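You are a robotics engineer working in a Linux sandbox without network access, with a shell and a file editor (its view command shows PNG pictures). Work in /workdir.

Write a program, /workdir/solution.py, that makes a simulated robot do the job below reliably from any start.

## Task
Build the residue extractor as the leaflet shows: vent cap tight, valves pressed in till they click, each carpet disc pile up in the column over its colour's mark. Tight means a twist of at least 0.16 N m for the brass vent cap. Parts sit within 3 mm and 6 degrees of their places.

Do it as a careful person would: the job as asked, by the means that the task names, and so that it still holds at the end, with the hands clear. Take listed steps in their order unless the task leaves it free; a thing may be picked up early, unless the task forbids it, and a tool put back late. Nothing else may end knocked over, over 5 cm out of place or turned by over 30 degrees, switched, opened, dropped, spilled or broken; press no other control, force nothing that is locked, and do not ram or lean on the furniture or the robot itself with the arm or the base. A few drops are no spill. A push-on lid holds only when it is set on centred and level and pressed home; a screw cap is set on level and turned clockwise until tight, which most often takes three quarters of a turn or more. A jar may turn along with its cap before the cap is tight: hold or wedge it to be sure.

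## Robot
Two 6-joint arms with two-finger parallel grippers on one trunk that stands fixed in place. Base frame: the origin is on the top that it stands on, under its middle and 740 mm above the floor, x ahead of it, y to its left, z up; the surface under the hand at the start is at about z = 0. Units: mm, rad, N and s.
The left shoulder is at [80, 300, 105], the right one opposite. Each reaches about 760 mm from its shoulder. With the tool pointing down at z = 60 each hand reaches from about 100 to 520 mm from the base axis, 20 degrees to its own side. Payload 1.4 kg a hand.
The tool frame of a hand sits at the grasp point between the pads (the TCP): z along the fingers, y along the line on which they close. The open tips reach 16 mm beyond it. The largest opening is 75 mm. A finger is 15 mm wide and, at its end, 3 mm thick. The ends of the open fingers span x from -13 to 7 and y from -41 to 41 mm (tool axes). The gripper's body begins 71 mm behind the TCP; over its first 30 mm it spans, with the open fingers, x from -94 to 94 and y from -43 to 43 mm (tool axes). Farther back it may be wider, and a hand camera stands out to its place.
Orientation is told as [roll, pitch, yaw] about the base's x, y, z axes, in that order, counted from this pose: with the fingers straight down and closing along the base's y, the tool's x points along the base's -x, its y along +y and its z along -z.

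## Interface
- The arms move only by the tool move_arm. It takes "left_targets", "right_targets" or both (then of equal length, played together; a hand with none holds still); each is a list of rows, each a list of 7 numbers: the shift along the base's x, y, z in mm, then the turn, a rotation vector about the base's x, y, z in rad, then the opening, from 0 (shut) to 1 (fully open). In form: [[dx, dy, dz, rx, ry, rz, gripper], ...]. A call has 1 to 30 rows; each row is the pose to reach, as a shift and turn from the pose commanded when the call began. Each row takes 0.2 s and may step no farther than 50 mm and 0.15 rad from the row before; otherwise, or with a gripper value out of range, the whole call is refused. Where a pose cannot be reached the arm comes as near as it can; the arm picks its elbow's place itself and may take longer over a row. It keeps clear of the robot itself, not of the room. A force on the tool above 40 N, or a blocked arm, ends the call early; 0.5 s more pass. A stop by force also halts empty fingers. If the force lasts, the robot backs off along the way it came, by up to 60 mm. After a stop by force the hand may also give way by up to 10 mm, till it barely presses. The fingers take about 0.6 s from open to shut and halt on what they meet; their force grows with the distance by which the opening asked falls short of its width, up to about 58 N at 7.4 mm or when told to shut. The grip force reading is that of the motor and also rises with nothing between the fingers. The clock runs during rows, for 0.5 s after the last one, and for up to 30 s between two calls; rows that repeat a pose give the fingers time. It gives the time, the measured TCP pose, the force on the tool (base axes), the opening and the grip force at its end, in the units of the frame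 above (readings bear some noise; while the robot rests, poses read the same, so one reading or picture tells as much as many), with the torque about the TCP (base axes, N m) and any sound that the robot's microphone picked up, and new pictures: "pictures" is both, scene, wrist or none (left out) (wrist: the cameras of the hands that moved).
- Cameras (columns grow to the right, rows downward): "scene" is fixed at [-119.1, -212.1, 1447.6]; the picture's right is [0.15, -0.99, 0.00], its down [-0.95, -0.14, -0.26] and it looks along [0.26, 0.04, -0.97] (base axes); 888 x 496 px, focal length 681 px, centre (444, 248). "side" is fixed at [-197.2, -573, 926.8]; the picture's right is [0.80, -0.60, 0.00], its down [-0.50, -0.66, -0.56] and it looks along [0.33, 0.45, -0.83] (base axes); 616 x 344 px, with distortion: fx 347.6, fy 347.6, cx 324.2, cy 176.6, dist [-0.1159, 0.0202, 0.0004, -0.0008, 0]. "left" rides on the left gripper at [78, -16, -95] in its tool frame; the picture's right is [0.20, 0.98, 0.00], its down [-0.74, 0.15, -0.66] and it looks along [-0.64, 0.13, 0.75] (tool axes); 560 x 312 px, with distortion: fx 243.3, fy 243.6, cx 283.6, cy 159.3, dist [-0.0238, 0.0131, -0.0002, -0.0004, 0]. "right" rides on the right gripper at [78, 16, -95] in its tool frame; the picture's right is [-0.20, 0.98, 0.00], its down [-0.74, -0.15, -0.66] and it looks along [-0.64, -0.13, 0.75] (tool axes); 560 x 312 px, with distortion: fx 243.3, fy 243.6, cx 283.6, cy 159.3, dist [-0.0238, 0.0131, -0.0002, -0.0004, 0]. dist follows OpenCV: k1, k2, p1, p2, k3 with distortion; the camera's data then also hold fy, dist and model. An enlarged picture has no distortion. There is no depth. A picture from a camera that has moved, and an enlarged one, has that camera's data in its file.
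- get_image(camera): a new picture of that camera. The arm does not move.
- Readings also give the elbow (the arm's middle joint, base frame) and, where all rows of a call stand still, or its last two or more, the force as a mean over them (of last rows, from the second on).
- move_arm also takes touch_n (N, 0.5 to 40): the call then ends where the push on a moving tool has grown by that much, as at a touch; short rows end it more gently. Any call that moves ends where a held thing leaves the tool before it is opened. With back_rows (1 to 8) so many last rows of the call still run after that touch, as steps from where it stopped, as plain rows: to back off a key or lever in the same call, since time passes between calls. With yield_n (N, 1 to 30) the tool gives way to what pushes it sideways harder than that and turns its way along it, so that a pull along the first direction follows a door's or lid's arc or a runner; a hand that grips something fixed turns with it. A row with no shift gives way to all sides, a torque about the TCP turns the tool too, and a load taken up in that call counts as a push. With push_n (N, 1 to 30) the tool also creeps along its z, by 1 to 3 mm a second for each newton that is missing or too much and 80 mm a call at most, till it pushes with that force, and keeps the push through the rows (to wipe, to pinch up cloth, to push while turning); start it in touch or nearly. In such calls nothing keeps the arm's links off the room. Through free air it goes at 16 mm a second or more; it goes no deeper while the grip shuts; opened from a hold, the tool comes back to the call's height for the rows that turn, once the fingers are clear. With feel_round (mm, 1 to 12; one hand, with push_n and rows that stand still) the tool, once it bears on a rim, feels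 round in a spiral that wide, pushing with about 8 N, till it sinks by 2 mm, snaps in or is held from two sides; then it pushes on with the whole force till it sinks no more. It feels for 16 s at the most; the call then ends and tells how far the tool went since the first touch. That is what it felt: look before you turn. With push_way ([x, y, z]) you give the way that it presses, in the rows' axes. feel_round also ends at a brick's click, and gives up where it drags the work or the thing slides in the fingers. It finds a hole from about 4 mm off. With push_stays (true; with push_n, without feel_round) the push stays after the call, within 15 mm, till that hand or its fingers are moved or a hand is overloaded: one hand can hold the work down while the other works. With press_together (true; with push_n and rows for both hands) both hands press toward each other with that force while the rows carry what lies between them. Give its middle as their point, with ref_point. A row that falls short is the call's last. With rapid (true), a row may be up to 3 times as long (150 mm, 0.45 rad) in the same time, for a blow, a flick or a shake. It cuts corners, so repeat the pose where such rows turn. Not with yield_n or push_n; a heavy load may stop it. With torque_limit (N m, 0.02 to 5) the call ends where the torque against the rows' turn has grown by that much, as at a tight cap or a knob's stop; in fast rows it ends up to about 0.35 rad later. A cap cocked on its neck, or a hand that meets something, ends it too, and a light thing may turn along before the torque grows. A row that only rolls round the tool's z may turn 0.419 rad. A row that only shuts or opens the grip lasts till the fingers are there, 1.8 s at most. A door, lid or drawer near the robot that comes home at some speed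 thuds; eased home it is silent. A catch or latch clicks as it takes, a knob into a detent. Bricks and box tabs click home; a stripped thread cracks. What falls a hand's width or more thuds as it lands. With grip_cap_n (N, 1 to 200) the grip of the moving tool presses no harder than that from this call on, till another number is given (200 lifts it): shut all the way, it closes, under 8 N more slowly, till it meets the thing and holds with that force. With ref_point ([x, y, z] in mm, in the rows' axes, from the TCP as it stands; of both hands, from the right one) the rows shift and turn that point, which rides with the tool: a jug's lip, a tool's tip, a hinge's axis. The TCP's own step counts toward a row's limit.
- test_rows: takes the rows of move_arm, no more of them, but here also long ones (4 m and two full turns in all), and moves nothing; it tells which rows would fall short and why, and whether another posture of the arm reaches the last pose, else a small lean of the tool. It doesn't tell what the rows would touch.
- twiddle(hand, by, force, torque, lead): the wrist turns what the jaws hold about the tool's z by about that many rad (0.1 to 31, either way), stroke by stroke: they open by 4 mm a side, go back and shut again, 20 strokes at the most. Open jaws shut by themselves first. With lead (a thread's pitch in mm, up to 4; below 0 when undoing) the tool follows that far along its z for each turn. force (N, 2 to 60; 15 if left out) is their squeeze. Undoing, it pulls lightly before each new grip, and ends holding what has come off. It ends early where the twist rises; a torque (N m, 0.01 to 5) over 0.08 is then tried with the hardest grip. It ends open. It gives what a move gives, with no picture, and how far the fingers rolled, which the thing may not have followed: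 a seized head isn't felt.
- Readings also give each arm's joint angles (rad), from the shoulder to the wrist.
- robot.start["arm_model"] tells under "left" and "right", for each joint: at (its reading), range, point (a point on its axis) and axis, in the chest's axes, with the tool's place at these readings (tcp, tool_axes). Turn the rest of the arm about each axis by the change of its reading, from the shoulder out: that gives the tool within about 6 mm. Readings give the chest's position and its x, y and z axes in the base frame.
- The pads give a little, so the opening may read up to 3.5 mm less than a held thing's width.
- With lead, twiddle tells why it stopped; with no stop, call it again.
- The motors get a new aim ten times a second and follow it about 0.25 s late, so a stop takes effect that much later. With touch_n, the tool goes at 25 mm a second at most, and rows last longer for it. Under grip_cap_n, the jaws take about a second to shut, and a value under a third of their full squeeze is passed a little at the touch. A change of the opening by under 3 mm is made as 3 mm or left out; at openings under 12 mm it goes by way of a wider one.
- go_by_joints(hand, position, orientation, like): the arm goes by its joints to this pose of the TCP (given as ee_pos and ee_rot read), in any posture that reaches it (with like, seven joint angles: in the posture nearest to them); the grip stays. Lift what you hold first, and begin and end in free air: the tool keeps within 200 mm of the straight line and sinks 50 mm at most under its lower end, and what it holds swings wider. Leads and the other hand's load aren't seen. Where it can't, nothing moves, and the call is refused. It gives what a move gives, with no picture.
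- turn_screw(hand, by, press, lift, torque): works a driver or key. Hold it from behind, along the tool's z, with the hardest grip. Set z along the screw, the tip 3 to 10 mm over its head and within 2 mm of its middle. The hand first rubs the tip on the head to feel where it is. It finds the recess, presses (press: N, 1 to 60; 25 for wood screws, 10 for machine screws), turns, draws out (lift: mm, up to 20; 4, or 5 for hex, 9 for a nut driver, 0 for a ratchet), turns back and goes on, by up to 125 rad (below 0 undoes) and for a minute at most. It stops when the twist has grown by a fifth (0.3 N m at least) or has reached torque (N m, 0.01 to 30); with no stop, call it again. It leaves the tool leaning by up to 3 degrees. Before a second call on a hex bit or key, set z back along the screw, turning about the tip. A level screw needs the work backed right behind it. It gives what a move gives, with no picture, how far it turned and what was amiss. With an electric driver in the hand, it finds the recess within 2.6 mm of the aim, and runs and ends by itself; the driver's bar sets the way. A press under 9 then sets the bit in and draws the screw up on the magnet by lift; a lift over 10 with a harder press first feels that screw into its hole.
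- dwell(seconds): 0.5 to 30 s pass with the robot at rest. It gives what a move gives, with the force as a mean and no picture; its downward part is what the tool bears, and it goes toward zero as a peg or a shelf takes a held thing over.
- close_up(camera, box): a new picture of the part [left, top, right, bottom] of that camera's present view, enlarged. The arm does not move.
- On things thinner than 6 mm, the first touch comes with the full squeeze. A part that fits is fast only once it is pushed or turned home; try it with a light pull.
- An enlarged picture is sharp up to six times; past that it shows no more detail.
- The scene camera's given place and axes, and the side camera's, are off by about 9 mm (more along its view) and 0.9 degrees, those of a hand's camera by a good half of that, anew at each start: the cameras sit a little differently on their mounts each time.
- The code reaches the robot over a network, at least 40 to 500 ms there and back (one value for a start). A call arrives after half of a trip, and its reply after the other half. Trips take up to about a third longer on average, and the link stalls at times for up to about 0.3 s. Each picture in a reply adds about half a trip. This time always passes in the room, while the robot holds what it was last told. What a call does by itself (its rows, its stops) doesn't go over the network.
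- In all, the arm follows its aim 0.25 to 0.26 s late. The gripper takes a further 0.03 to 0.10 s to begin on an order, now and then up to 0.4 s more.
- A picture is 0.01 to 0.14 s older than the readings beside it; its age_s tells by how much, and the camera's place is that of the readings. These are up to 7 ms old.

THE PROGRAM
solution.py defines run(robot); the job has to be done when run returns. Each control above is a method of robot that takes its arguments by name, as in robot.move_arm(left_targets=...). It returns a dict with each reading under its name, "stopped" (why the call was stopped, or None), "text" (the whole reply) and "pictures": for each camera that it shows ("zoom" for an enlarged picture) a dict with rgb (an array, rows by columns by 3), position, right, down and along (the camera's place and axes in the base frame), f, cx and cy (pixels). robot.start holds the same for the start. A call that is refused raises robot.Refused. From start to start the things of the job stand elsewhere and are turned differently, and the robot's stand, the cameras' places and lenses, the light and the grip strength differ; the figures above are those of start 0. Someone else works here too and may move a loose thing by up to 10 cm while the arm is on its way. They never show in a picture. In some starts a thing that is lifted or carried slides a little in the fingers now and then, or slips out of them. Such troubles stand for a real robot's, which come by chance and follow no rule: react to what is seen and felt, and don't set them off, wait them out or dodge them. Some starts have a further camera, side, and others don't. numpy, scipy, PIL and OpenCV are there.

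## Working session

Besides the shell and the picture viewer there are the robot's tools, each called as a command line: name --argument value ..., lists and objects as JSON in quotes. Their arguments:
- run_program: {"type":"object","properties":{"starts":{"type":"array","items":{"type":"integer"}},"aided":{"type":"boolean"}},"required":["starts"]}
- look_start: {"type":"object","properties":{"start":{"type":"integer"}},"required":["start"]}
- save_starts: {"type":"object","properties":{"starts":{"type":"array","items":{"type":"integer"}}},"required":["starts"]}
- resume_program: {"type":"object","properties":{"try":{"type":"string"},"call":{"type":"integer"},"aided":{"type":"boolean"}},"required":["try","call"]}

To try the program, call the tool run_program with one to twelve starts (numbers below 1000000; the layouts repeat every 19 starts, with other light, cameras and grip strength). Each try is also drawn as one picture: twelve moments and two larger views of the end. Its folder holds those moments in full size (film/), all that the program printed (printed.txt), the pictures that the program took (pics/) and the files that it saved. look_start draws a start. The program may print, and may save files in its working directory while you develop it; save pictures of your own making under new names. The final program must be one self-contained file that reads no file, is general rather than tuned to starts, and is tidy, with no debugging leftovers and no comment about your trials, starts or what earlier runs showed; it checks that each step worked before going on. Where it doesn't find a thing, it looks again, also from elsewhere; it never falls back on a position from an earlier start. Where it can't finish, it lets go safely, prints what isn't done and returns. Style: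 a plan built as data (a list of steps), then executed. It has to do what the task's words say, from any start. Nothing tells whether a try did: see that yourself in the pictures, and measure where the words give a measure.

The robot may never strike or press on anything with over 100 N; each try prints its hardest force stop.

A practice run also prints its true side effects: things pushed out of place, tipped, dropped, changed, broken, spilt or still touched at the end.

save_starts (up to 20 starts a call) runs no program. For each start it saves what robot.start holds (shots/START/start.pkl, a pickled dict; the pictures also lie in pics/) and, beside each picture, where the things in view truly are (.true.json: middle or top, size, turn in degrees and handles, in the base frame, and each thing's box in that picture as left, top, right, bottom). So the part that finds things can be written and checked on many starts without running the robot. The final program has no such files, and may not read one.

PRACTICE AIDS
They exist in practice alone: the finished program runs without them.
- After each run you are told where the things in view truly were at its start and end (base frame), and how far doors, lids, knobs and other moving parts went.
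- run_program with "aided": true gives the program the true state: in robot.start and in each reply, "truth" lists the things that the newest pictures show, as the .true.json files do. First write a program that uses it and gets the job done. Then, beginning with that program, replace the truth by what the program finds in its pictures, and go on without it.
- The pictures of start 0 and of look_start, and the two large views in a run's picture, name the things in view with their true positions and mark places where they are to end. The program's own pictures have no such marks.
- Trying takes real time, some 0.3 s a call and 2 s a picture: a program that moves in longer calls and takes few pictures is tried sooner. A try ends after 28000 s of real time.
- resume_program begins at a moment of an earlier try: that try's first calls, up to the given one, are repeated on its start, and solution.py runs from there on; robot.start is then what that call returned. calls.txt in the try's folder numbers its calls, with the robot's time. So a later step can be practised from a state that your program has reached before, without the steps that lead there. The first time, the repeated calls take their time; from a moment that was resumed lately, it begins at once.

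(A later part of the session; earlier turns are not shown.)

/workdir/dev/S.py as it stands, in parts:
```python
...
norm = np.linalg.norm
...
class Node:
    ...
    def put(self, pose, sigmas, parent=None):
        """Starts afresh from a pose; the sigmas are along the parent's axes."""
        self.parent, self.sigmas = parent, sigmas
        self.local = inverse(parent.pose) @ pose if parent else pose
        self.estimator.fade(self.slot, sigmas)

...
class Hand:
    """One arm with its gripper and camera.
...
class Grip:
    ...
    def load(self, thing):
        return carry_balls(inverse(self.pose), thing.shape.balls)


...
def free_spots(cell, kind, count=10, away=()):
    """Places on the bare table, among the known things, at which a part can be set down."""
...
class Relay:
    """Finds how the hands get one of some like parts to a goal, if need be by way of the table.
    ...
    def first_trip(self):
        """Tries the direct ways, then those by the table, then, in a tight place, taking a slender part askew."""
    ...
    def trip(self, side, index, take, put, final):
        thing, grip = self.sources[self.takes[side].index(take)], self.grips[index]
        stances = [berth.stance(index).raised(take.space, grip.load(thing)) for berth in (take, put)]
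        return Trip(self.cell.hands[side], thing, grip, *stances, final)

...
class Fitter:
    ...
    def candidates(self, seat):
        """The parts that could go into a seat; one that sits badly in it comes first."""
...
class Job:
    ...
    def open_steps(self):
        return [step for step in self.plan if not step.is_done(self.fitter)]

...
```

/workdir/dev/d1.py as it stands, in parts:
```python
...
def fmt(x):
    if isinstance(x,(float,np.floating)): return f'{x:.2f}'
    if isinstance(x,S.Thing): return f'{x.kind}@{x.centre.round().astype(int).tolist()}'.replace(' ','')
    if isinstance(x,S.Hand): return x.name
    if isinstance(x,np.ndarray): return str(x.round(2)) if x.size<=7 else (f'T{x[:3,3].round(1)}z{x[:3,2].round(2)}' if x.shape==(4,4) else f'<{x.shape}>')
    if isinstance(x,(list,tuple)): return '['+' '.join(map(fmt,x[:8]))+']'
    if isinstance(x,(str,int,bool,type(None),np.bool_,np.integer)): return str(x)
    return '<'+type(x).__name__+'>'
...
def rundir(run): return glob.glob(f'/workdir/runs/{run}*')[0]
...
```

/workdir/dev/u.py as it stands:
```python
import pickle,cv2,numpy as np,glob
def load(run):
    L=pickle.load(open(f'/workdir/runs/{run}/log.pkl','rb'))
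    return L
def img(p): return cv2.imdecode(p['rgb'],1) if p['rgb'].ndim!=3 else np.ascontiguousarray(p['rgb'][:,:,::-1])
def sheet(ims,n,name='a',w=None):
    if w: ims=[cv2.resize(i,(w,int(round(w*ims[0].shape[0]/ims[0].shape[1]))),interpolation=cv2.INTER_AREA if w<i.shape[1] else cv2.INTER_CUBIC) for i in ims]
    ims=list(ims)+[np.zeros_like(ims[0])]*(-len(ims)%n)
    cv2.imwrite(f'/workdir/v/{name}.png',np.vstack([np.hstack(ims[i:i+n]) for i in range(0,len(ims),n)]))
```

View /workdir/v/a.png

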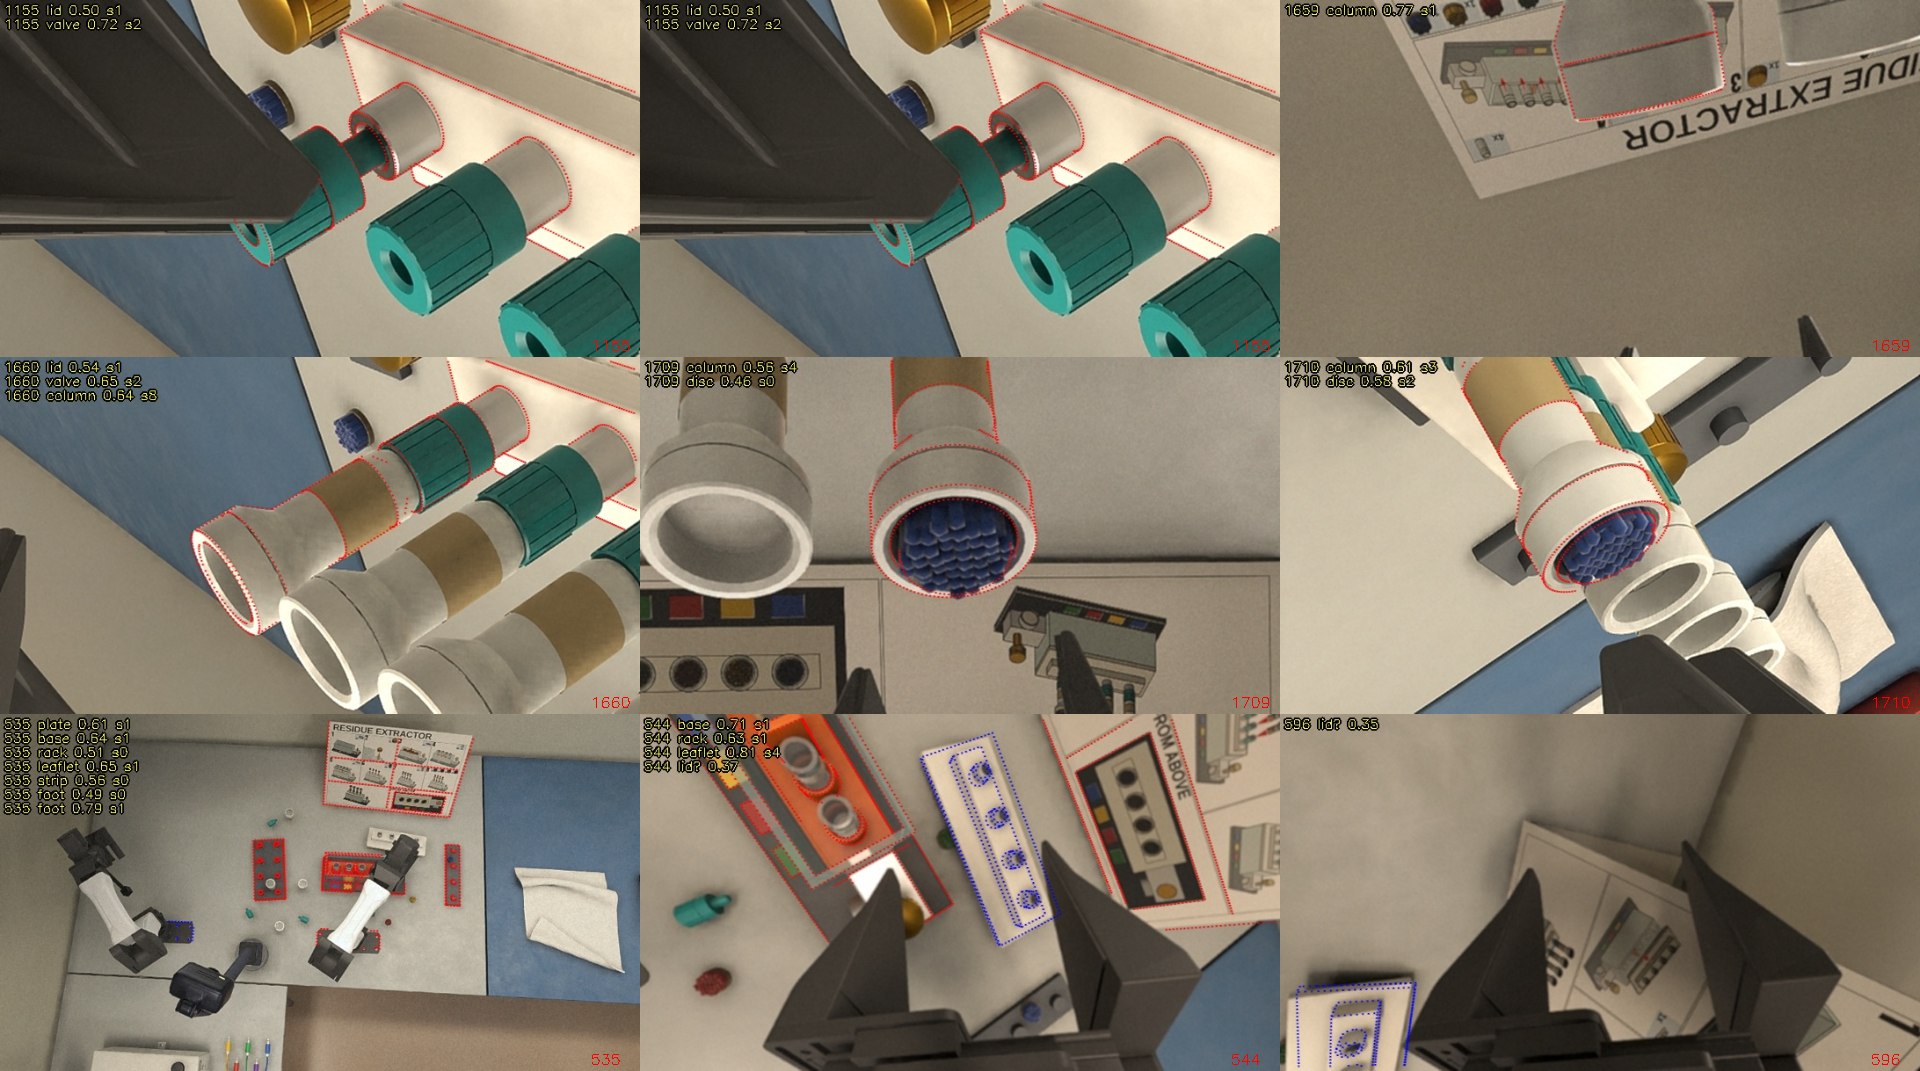

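```bash
cd /workdir/dev; cat > t139.py <<'EOF'
from d1 import *
import sys,collections
S.Hand.objection=lambda h,p,o:0.
J=pickle.load(open(f'{rundir("032_start289")}/cp/1710.pkl','rb')); c=J.cell; F=J.fitter
st=J.open_steps()[0]; t=F.candidates(st.seat)[0]
bb=S.Relay.blocked_berth; N=[0]
def blocked(self,trip,take,put):
    r=bb(self,trip,take,put); print('blocked?',N[0],'take' if r is take else 'put' if r is put else None,trip.hand.name,round(math.degrees(trip.grip.lean)),fmt(trip.put.part),trip.take.cost,trip.put.cost); return r
S.Relay.blocked_berth=blocked
ch=S.Relay.cheapest
def cheapest(self): N[0]+=1; r=ch(self); N.append(r[0]); return r
S.Relay.cheapest=cheapest
R=Relay(c,[t],partial(F.berth_at,st.seat)); tr=R.first_trip(); print(tr,N[0],N[-1],len(R.takes[0])); print(free_spots(c,'disc'))
L=pickle.load(open(rundir('032_start289')+'/log.pkl','rb'))
for n,(m,k,r) in enumerate(L,1):
    if n>1710 and m=='move_arm' and (max(norm(r['left_force']),norm(r['right_force']))>6 or n>2440 or 'heard' in r['text']): print(n,list(k)[0],r['left_ee_pos'],r['left_force'],r['right_ee_pos'],r['right_force'])
EOF
python t139.py; ls ../runs/032_start289/film
```

```text
blocked? 44 put right 24 T[100. -60.   0.]z[0. 0. 1.] 0.6697790963247819 0.05519271703118943
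blocked? 45 put right 24 T[ 140. -120.    0.]z[0. 0. 1.] 0.6697790963247819 0.05275303719861683
blocked? 46 put right 24 T[ 280. -160.    0.]z[0. 0. 1.] 0.6697790963247819 0.2008750556229031
blocked? 47 put right 24 T[ 360. -160.    0.]z[0. 0. 1.] 0.6697790963247819 0.10508804718630821
blocked? 48 put right 24 T[100.  60.   0.]z[0. 0. 1.] 0.6697790963247819 0.11416164005485979
blocked? 49 put right 24 T[180.  80.   0.]z[0. 0. 1.] 0.6697790963247819 0.13048399796369634
blocked? 50 put right 24 T[260.  80.   0.]z[0. 0. 1.] 0.6697790963247819 0.18303310750165344
blocked? 51 put right 24 T[140. 140.   0.]z[0. 0. 1.] 0.6697790963247819 0.16938581936201605
blocked? 52 put right 24 T[220. 140.   0.]z[0. 0. 1.] 0.6697790963247819 0.18073886819037352
blocked? 53 put right 24 T[100. -60.   0.]z[0. 0. 1.] 0.6429276716002478 0.06537363516861043
blocked? 54 put right 24 T[ 140. -120.    0.]z[0. 0. 1.] 0.6429276716002478 0.11290279781535151
None 55 7.088302698404574 91
[array([260.,  80.,   0.]), array([140.,   0.,   0.]), array([180.,  80.,   0.]), array([100., -60.,   0.]), array([100.,  60.,   0.]), array([ 360., -160.,    0.]), array([220., 140.,   0.]), array([ 140., -120.,    0.]), array([140., 140.,   0.]), array([ 280., -160.,    0.])]
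1833 left_targets [364.6, -60.2, 245.2] [-3.8, 5.6, -5.0] [265.6, -440.8, 169.3] [-0.1, 0.4, -0.9]
1960 left_targets [158.2, -215.9, 129.2] [-2.3, 8.5, -3.1] [266.6, -437.9, 172.5] [0.1, -0.4, 0.7]
1967 left_targets [361.2, -62.9, 244.8] [-3.8, 6.2, -5.7] [266.6, -437.9, 172.6] [-0.4, -0.6, 0.0]
2002 right_targets [255.5, 434.2, 165.9] [-0.3, 0.1, -0.2] [458.9, -680.7, 198.8] [-3.2, 5.0, -2.3]
2023 right_targets [255.9, 434.7, 166.4] [0.3, -0.2, -0.4] [410.4, -717.5, 148.2] [-7.2, 4.8, -2.6]
2053 right_targets [256.1, 434.9, 166.4] [-1.1, 0.0, 0.3] [424.4, -687.0, 266.7] [-5.7, 7.8, -5.6]
2070 left_targets [338.3, -194.7, 189.7] [-7.9, 6.9, -2.7] [276.8, -441.7, 185.7] [-2.0, -0.1, 0.6]
2224 left_targets [156.9, -217.3, 131.9] [-2.0, 8.7, -2.5] [265.2, -436.3, 170.8] [-0.3, -0.7, 0.1]
2231 left_targets [361.6, -60.2, 248.0] [-2.6, 4.6, -5.1] [265.4, -436.3, 170.9] [-0.4, 0.1, 1.0]
2241 left_targets [391.1, -17.9, 271.5] [-3.6, 5.6, -5.3] [265.6, -436.3, 171.1] [-0.2, -0.6, -0.4]
2253 right_targets [255.6, 434.0, 165.4] [-1.1, -0.1, 0.3] [4.0, -859.6, 151.8] [-0.9, 6.1, -2.4]
2304 right_targets [255.6, 432.7, 163.3] [-0.5, 0.2, -0.2] [329.6, -463.0, 127.9] [-3.0, 6.3, -2.1]
2331 right_targets [255.9, 432.6, 162.8] [-0.3, 0.1, -0.3] [315.7, -745.3, 144.0] [-3.9, 5.6, -2.9]
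2454 right_targets [256.1, 433.2, 163.0] [-0.3, -1.7, -0.2] [279.9, -472.2, 185.8] [1.9, -2.8, 3.9]
2455 right_targets [256.1, 433.2, 163.0] [0.0, -0.2, -0.6] [267.9, -434.7, 171.7] [-2.2, 1.4, -2.1]
00_0s.png
01_94s.png
02_198s.png
03_408s.png
04_786s.png
05_1083s.png
06_1337s.png
07_1782s.png
08_2423s.png
09_2854s.png
10_3333s.png
11_3777s.png
```

View /workdir/runs/032_start289/film.png

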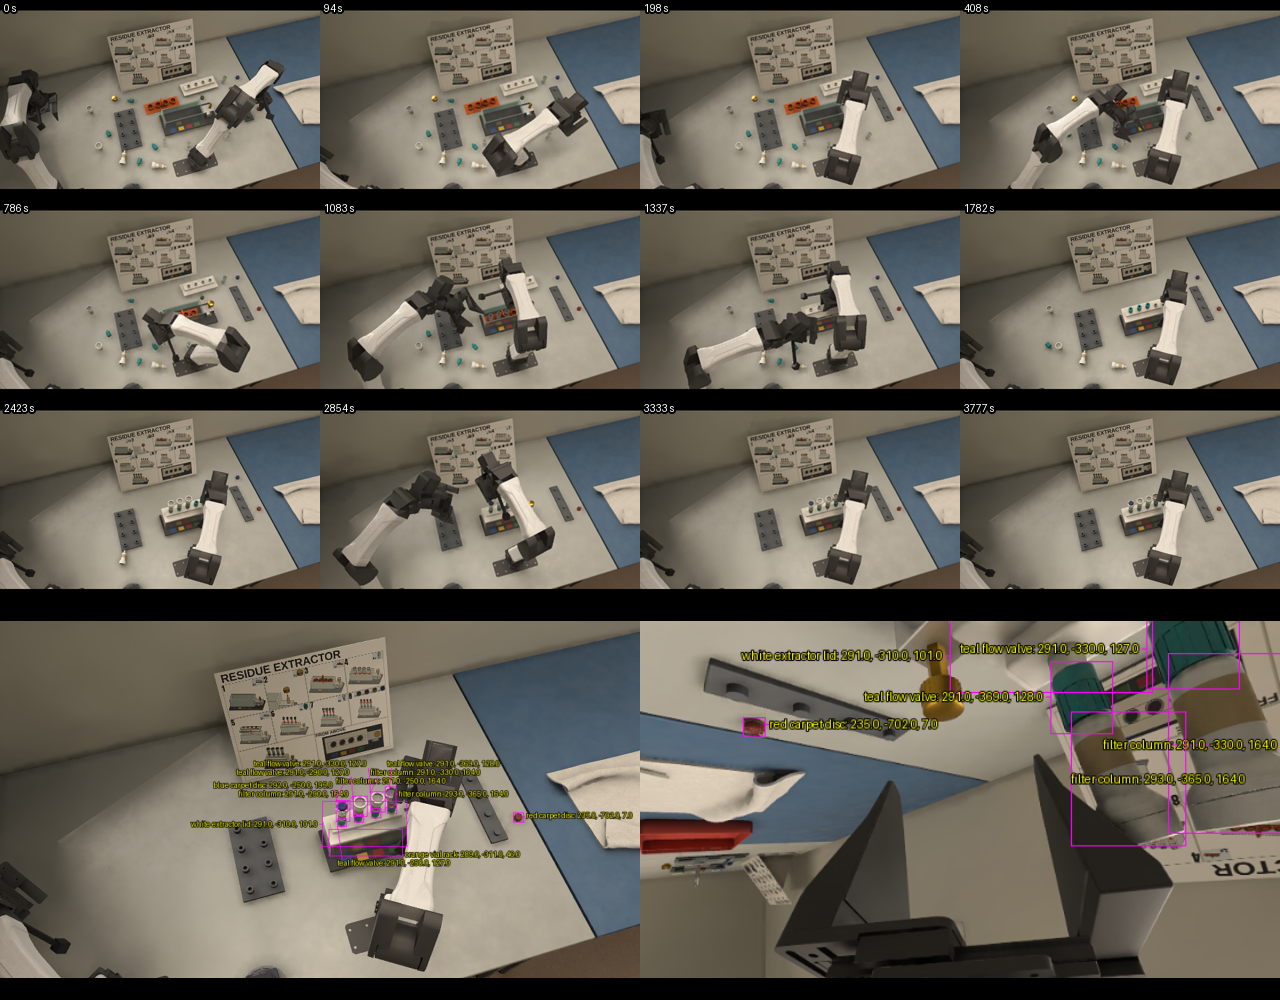

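```bash
cd /workdir/src; wc -l *; cat p8_planner.py
```

```text
   318 p10_scout.py
   331 p11_carry.py
   170 p12_work.py
   390 p13_fit.py
    91 p14_plan.py
   184 p1_geometry.py
   219 p2_shapes.py
   127 p3_parts.py
   390 p4_vision.py
   111 p5_body.py
   142 p6_search.py
   260 p7_hand.py
   127 p8_planner.py
   249 p9_cell.py
  3109 total
# ---------------------------------------------------------------- planning

class Room:
    """A convex outline on the table, within which there is known to be no wall."""

    def __init__(self):
        self.corners, self.walls = np.zeros((0, 2)), None

    def widen(self, places, radius=0.0):
        ways = np.array([(math.cos(angle), math.sin(angle)) for angle in np.arange(16) * np.pi / 8])
        rims = np.asarray(places)[:, None, :2] + np.reshape(radius, (-1, 1, 1)) * ways
        hull = ConvexHull(np.vstack([self.corners, *rims]))
        self.corners, self.walls = hull.points[hull.vertices], hull.equations

    def clearance(self, balls):
        return 25.0 - (balls[:, :2] @ self.walls[:, :2].T + self.walls[:, 2] + balls[:, 3:]).max()


class Space:
    """What one arm has to keep clear of, with the other arm as it stands or in given postures."""

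    def __init__(self, cell, hand, without=(), ceiling=0.0, postures=()):
        self.hand, self.side, self.ground, self.room = hand, hand.side, ceiling, cell.room
        self.solids = Solids.join([STAND] + [thing.solids for thing in cell.things
                                             if thing not in without and thing is not hand.load])
        other = cell.other(hand)
        self.other = np.vstack([arm_balls(other.side, joints, other.opening) for joints in postures or [other.joints]])

    def gaps(self, joints, opening, load=None, limit=25.0, floor=True):
        """How far the arm is from things, the floor, the robot's body, the other arm and the walls.
        A load is given as balls in the tool frame."""
        frames = joint_frames(self.side, joints)
        fingers = carry_balls(frames[-1], finger_balls(round(opening)))
        palm, links = carry_balls(frames[-1], palm_balls(self.side)), link_balls(frames)
        groups = [fingers, palm, links[5:]] + ([] if load is None else [carry_balls(frames[-1], load)])
        things, balls = limit, np.vstack(groups)
        for group in groups:
            things = self.solids.clearance(group, things)
        low = balls if floor else np.vstack([palm, links[5:]])
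        body = body_gap(self.side, frames, self.other[:3])
        other = ball_gap(np.vstack([fingers[::3] + [0, 0, 0, 6], palm, links[4:]]), self.other[3:]) - 22
        return np.minimum(limit, [things, lowest_point(low) - self.ground, body, other,
                                  self.room.clearance(balls)])

    def clearance(self, joints, opening, load=None, limit=25.0, floor=True):
        return self.gaps(joints, opening, load, limit, floor).min() if joint_room(joints) > 0 else -math.inf

    def headroom(self, tool, opening, load=None, least=0.0):
        """The height, from the least on, to which the tool should rise straight to be well clear."""
        best, most = least, -math.inf
        for rise in least + np.arange(0, 101, 10):
            joints = solve_joints(self.side, shifted(tool, UP * rise))
            if self.hand.room(joints) < 0.04:
                break
            gaps = self.gaps(joints, opening, load, 12.0)
            if min(gaps[2] + BODY_DOUBT, *gaps[3:]) < 0.8 and rise > least or gaps[0] < min(most, 0.8) - 1:
                break
            if gaps[:2].min() > most + 1:
                best, most = rise, gaps[:2].min()
        return best

    def route(self, start, goal, opening, load=None):
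        """Joint waypoints from start to goal, well clear of everything, or None."""
        if joint_room(goal) < 0:
            return None
        ends = [(tool_pose(self.side, joints)[:3, 3], self.gaps(joints, opening, load)) for joints in (start, goal)]
        tightest = min(0.0, joint_room(start))

        @lru_cache(maxsize=None)
        def is_clear(a, b, margin):
            for joints in spaced(a, b, (0.03, 0.035, 0.04, 0.06, 0.08, 0.15)):
                place = tool_pose(self.side, joints)[:3, 3]
                needs = np.min([gaps - 1.5 + 0.15 * norm(place - end) for end, gaps in ends], axis=0)
                if (joint_room(joints) < tightest
                        or (self.gaps(joints, opening, load, margin) < np.minimum(needs, margin)).any()):
                    return False
            return True

        def raised(joints):
            yield joints
            for lift in (0.12, 0.25, 0.45, 0.7):
                yield joints - np.eye(6)[1] * lift
                yield np.clip(joints + lift * np.array([0, -1.2, 0.5, 0.2, 0, 0]), JOINT_LOW + 0.1, JOINT_HIGH - 0.1)

        routes = [[start, a, b, goal] for a in raised(start) for b in raised(goal)]
        routes += [[start, a, np.r_[a[0], FOLDED[1:]], np.r_[b[0], FOLDED[1:]], b, goal]
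                   for _, a, b, _ in routes]
        routes.sort(key=lambda way: norm(np.diff(way, axis=0) * [1, 1, 1, 0.6, 0.6, 0.4], axis=1).sum())
        for margin in (24.0, 10.0, 4.0):
            for way in routes:
                legs = [(tuple(a), tuple(b)) for a, b in zip(way, way[1:]) if norm(b - a) > 1e-6]
                if all(is_clear(a, b, margin) for a, b in sorted(legs, key=lambda leg: math.dist(*leg))):
                    return [np.array(b) for _, b in legs]
        return None


FOLDED = np.array([0.0, -0.55, 2.15, 0.9, 0.0, 0.0])
PARKED, PARTS_HEIGHT = 0.6, 75.0


def posture_cost(hand, joints):
    room = hand.room(joints)
    cost = (8 * np.maximum(0, 0.3 - room) ** 2 + 0.25 * joints[..., 4] ** 2 + 0.06 * joints[..., 5] ** 2
            + 2 * np.maximum(0, 0.9 - joints[..., 2]) ** 2)
    return np.where(room > 0.06, cost, math.inf)


VIEWPOINTS = np.array([
    turn(2, bearing) @ turn(1, math.radians(dip)) @ turn(0, roll) @ frame((-distance, 0, 0))
    @ frame(axes=[[0, 0, 1], [-1, 0, 0], [0, -1, 0]]) @ turn(0, -0.22)
    for bearing in np.arange(0, 6.28, 0.35) for dip in (23, 35, 48, 61, 74, 87)
    for roll in np.arange(0, 6.28, 0.524) for distance in (250, 320, 400, 500)])


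def vantages(hand, point):
    """Joint angles from which a hand's camera sees a point past the fingers, its places, and costs."""
    tools = shifted(VIEWPOINTS, point) @ inverse(hand.camera.local)
    joints, sights = solve_joints(hand.side, tools), VIEWPOINTS[:, :3, 3]
    costs = (posture_cost(hand, joints) + hand.wariness(tools) + 0.15 * np.abs(joints - hand.joints).max(1)
             + norm(sights, axis=1) / 400)
    costs[tools[:, 2, 3] < PARTS_HEIGHT + 40] = math.inf
    return joints, point + sights, np.nan_to_num(costs, nan=math.inf, posinf=math.inf)


def from_above(joints, ways):
    """A preference for vantages that look down steeply."""
    return 4 * np.maximum(0, 0.86 - ways[:, 2])
```

```bash
cd /workdir/src; cat p9_cell.py
```

```text
# -------------------------------------------------------------- the work cell

LEAST_MERIT = {"vial": 0.33, "base": 0.36, "plate": 0.36, "strip": 0.45, "lid": 0.35}
DOUBT = np.array([4.0, 4.0, 4.0, 0.04, 0.04, 0.04])
ON_TABLE = [3, 3, 0.25, 0.015, 0.015, 0.08]
IN_FINGERS = [1.2, 0.4, 1.2, 0.015, 0.05, 0.015]


class Thing(Node):
    """A part or a fixture on the table, and the directions from which it has been seen."""

    def __init__(self, estimator, kind, pose, sigmas):
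        self.kind, self.sights, self.misses, self.visits, self.pile = kind, [], 0, 0, None
        super().__init__(estimator, pose, sigmas, None, self.shape.middle)

    @property
    def shape(self):
        return SHAPES[self.kind]

    @property
    def solids(self):
        return self.shape.solids.moved(self.pose)

    @property
    def points(self):
        return carry(self.pose, self.shape.balls[:, :3])

    @property
    def small(self):
        return self.kind in RESTING_TILTS

    @property
    def held(self):
        return isinstance(self.parent, Wrist)

    @property
    def confirmed(self):
        """Whether it was put where it is, or has been seen from two sides, once from near by."""
        return bool(self.parent) or any(angle_between(a, b) > 0.3 and min(norm(a), norm(b)) < 560
                                        for a, b in itertools.combinations(self.sights, 2))

    @property
    def suspect(self):
        """Whether it may be an illusion, since two looks from near by have not borne it out."""
        return self.visits >= 2 and not self.confirmed


class Cell:
    """The robot, its cameras and what is known of the things around it."""

    def __init__(self, robot):
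        self.robot, self.filter, self.room, self.sounds = robot, Filter(), Room(), ""
        self.things = [Thing(self.filter, "foot", frame(arm_root(side) * [1, 1, 0]), [0.6] * 3 + [0.003] * 3)
                       for side in SIDES.values()]
        self.hands = [Hand(self, name) for name in SIDES]
        self.lenses = {hand.name: hand.lens for hand in self.hands}
        self.fixed = [name for name in ("scene", "side") if name in robot.start["pictures"]]
        for name in self.fixed:
            picture = robot.start["pictures"][name]
            self.lenses[name] = View(picture, Node(self.filter, camera_pose(picture), [7, 7, 10] + [0.012] * 3))
        for lens in self.lenses.values():
            lens.camera.white = table_white(lens, self.blockers(lens))
        for hand in self.hands:
            balls = np.vstack([arm_balls(hand.side, hand.joints, hand.opening), np.r_[arm_root(hand.side), 200]])
            self.room.widen(balls, balls[:, 3])
            hand.take_aim()

    def other(self, hand):
        return self.hands[1 - self.hands.index(hand)]

    def all_of(self, *kinds):
        return [thing for thing in self.things if thing.kind in kinds]

    def call(self, name, **arguments):
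        try:
            reply = getattr(self.robot, name)(**arguments)
        except self.robot.Refused as refusal:
            raise Trouble(f"{name} was refused: {refusal}") from None
        self.sounds += "".join(line for line in reply["text"].splitlines() if line.startswith("heard"))
        for hand in self.hands:
            if hand.name + "_ee_pos" in reply:
                hand.read(reply)
        return reply

    def heard_click(self):
        return bool(re.search("snap|click", self.sounds))

    def picture(self, name, box=None):
        if box is None:
            return View(self.call("get_image", camera=name)["pictures"][name], self.lenses[name].camera)
        reply = self.call("close_up", camera=name, box=[float(edge) for edge in box])
        return View(reply["pictures"]["zoom"], self.lenses[name].camera)

    def zoom(self, name, points, margin=0.0):
        """A picture enlarged to hold the points and a margin (mm) around them."""
        lens = self.lenses[name]
        pixels = np.clip(lens.project(points)[0], 0, lens.size)
        pad = margin * lens.scale(np.mean(points, 0))
        share = np.clip(((np.ptp(pixels, axis=0) + 2 * pad) / lens.size).max(), 0.18, 1)
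        half = lens.size * share / 2
        middle = np.clip((pixels.min(0) + pixels.max(0)) / 2, half, lens.size - half)
        box = np.clip(np.r_[middle - half, middle + half], 0, np.tile(lens.size, 2))
        return self.picture(name, box if share < 0.85 else None)

    def blockers(self, view, but=(), slack=0.0):
        """The solids that may stand between a camera and some things."""
        groups = [STAND.pick(STAND.heights(view.eye[None]).max(0)[:, 0] > 100).grown(slack / 2)]
        groups += [thing.solids.grown(0.3) for thing in self.things if thing not in but]
        for hand in self.hands:
            if hand.camera is view.camera:
                groups += [hand.fingers_at(hand.pose), ball_solids(link_balls(joint_frames(hand.side, hand.joints))[:9])]
            else:
                groups.append(hand.solids_at(hand.joints).grown(slack))
        return Solids.join(groups)

    def share_in_sight(self, view, thing):
        """How much of a thing's outline a view has in sight."""
        whole = Trace(view, thing.shape, thing.pose, NOTHING, 2.0, 100, cropped=False)
        seen = view.inside(whole.pixels) & ~self.blockers(view, [thing]).hide(whole.points, view.eye)
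        return seen.sum() / max(len(whole), 20)

    def fit(self, view, thing, doubt=0.0, shift=0.0):
        prior = self.filter.relation(thing, view.camera, thing.centre)[1] + np.diag(np.square(doubt * DOUBT))
        return fit_shape(view, thing.shape, thing.pose @ frame((shift, 0, 0)), prior, self.blockers(view, [thing]))

    def miscounted(self, view, thing, merit):
        """Moves a loose lid or rack on by one of its like stations if it fits clearly better there."""
        if thing.kind not in ("lid", "rack") or isinstance(thing.parent, Thing) or merit > 0.62:
            return False
        best, shift = max((self.fit(view, thing, 1.0, shift).merit, shift) for shift in (-PITCH, PITCH))
        if best < max(merit + 0.1, 0.5):
            return False
        thing.put(thing.pose @ frame((shift, 0, 0)), IN_FINGERS if thing.held else ON_TABLE, thing.parent)
        return True

    def convinces(self, view, thing, fit, least):
        if fit.merit < max(least, LEAST_MERIT.get(thing.kind, 0.4)) or fit.surprise > 45:
            return False
        if thing.kind == "disc":
            return fit.count >= 15 and all(colour_checks(view, thing.shape, fit.pose, self.blockers(view, [thing])))
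        return fit.count >= 25

    def overrules(self, view, thing, wide, near):
        """Whether a wider search has found a thing clearly better, and elsewhere in the picture."""
        if (wide.merit < max(near.merit + (0.15 if near.merit > 0.5 else 0.07), 0.44)
                or thing.held and thing.small and not view.camera.parent):
            return False
        blockers = self.blockers(view, [thing])
        if thing.kind in COLOURFUL and not all(colour_checks(view, thing.shape, wide.pose, blockers)):
            return False
        apart = Trace(view, thing.shape, wide.pose, blockers).offset(near.pose @ inverse(wide.pose))
        return ((thing.small or wide.weakest > 0.35 and wide.count >= 60)
                and (apart > 0.7 or near.merit < 0.4 < wide.merit - 0.2))

    def observe(self, view, thing, least=0.0):
        """Fits a thing in a view. A convincing fit goes into the filter, and its merit is returned.
        If a wider search overrules it, the filter was too sure of itself."""
        near, wide = self.fit(view, thing), self.fit(view, thing, 1.0)
        if self.miscounted(view, thing, wide.merit):
            near = wide = self.fit(view, thing, 1.0)
        fit = wide if self.overrules(view, thing, wide, near) else near
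        if not self.convinces(view, thing, fit, least if wide.merit < least else 0.0):
            return 0.0
        if fit is wide:
            self.filter.loosen(thing.slot, np.minimum(thing.sigmas, DOUBT))
            if view.camera.parent:
                view.camera.parent.loosen()
        self.filter.absorb(thing, view.camera, thing.shape, fit)
        thing.sights = thing.sights[-12:] + [view.eye - thing.centre]
        return fit.merit

    def take_bearings(self, view):
        """Corrects a camera by the large things in its view: all at once, then the clearest first."""
        shares = {thing: self.share_in_sight(view, thing) for thing in self.things
                  if not thing.small and not thing.held}
        order = sorted((thing for thing in shares if shares[thing] > 0.3),
                       key=lambda thing: (thing.kind in ("foot", "strip", "leaflet"), -shares[thing]))
        if len(order) > 1:
            group, anchor = Group(order), order[0]
            prior = self.filter.relation(anchor, view.camera, carry(anchor.pose, group.middle))[1]
            if np.trace(prior[:3, :3]) > 16:
                fit = fit_shape(view, group, anchor.pose, 1.5 * prior, self.blockers(view, order), 5)
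                if fit.merit > 0.25 and fit.count > 50:
                    self.filter.absorb(anchor, view.camera, group, fit, 3.0)
        return [thing for thing in order if self.observe(view, thing)]

    def find_fingers(self, hand, view):
        """Corrects the mount of a hand's camera by where it sees the fingers."""
        shape = finger_shape(round(hand.opening, 1))
        prior = self.filter.relation(hand.wrist, hand.camera, carry(hand.pose, shape.middle))[1]
        fit = fit_shape(view, shape, hand.pose, prior, NOTHING)
        if fit.support > 0.6:
            self.filter.absorb(hand.wrist, hand.camera, shape, fit)

    def travel(self, hand, goal, opening=None, ceiling=0.0):
        """Takes the arm through free air to the given joint angles."""
        width = hand.opening if hand.load else max(hand.opening, opening or 0)
        way = Space(self, hand, ceiling=ceiling).route(hand.joints, goal, width, hand.load_balls)
        if way is None:
            raise Trouble(f"no free path for the {hand.name} arm")
        hand.expect(goal)
        hand.take_aim()
        if opening is not None:
            hand.grip = opening
        path = [hand.joints]
        for joints in way:
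            path += list(spaced(path[-1], joints, 0.11))
            path.insert(-1, joints + 0.25 * (path[-2] - joints))
        hand.glide(path[1:] or [goal])

    def parking(self, hand, swivel=PARKED):
        """The folded posture that is turned outward as far as asked, or as the walls allow."""
        for angle in np.arange(swivel, -0.6, -0.1):
            joints = np.r_[hand.side * angle, FOLDED[1:]]
            if self.room.clearance(arm_balls(hand.side, joints, FULL_OPENING)) > 25:
                break
        return joints

    def park(self, hand, swivel=PARKED):
        """Folds an arm away; if it cannot be, the other one goes out of its way first."""
        goal, other = self.parking(hand, swivel), self.other(hand)
        if np.abs(hand.joints - goal).max() > 0.11:
            try:
                self.travel(hand, goal, ceiling=PARTS_HEIGHT)
            except Trouble:
                self.travel(other, self.parking(other), ceiling=PARTS_HEIGHT)
                self.travel(hand, goal, ceiling=PARTS_HEIGHT)

    def face(self, hand, targets, preference=from_above, postures=()):
        """Takes a hand to where its camera sees most of some points, and tells whether it could."""
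        space, point = Space(self, hand, ceiling=PARTS_HEIGHT, postures=postures), targets.mean(0)
        other = self.other(hand)
        screens = Solids.join([STAND, other.solids_at([*postures, other.joints][0])] + [
            thing.solids for thing in self.things if not thing.small or norm(thing.centre[:2] - point[:2]) > 25])
        joints, eyes, costs = vantages(hand, point)
        costs = costs + preference(joints, (eyes - point) / norm(eyes - point, axis=1, keepdims=True))
        found = []
        for index in np.argsort(costs)[:400]:
            if costs[index] == math.inf or len(found) > 2 and costs[index] > sorted(found)[2][0]:
                break
            hidden = screens.hide(targets + unit(eyes[index] - point) * 3, eyes[index]).mean()
            if hidden < 0.7 and space.clearance(joints[index], FULL_OPENING) > 20:
                found.append((costs[index] + 3 * hidden, index))
        for _, index in sorted(found)[:3]:
            if Space(self, hand, ceiling=PARTS_HEIGHT).route(hand.joints, joints[index], FULL_OPENING):
                with hand.trying(tool_pose(hand.side, joints[index])):
                    self.travel(hand, joints[index], FULL_OPENING, PARTS_HEIGHT)
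                return True
        return False
```

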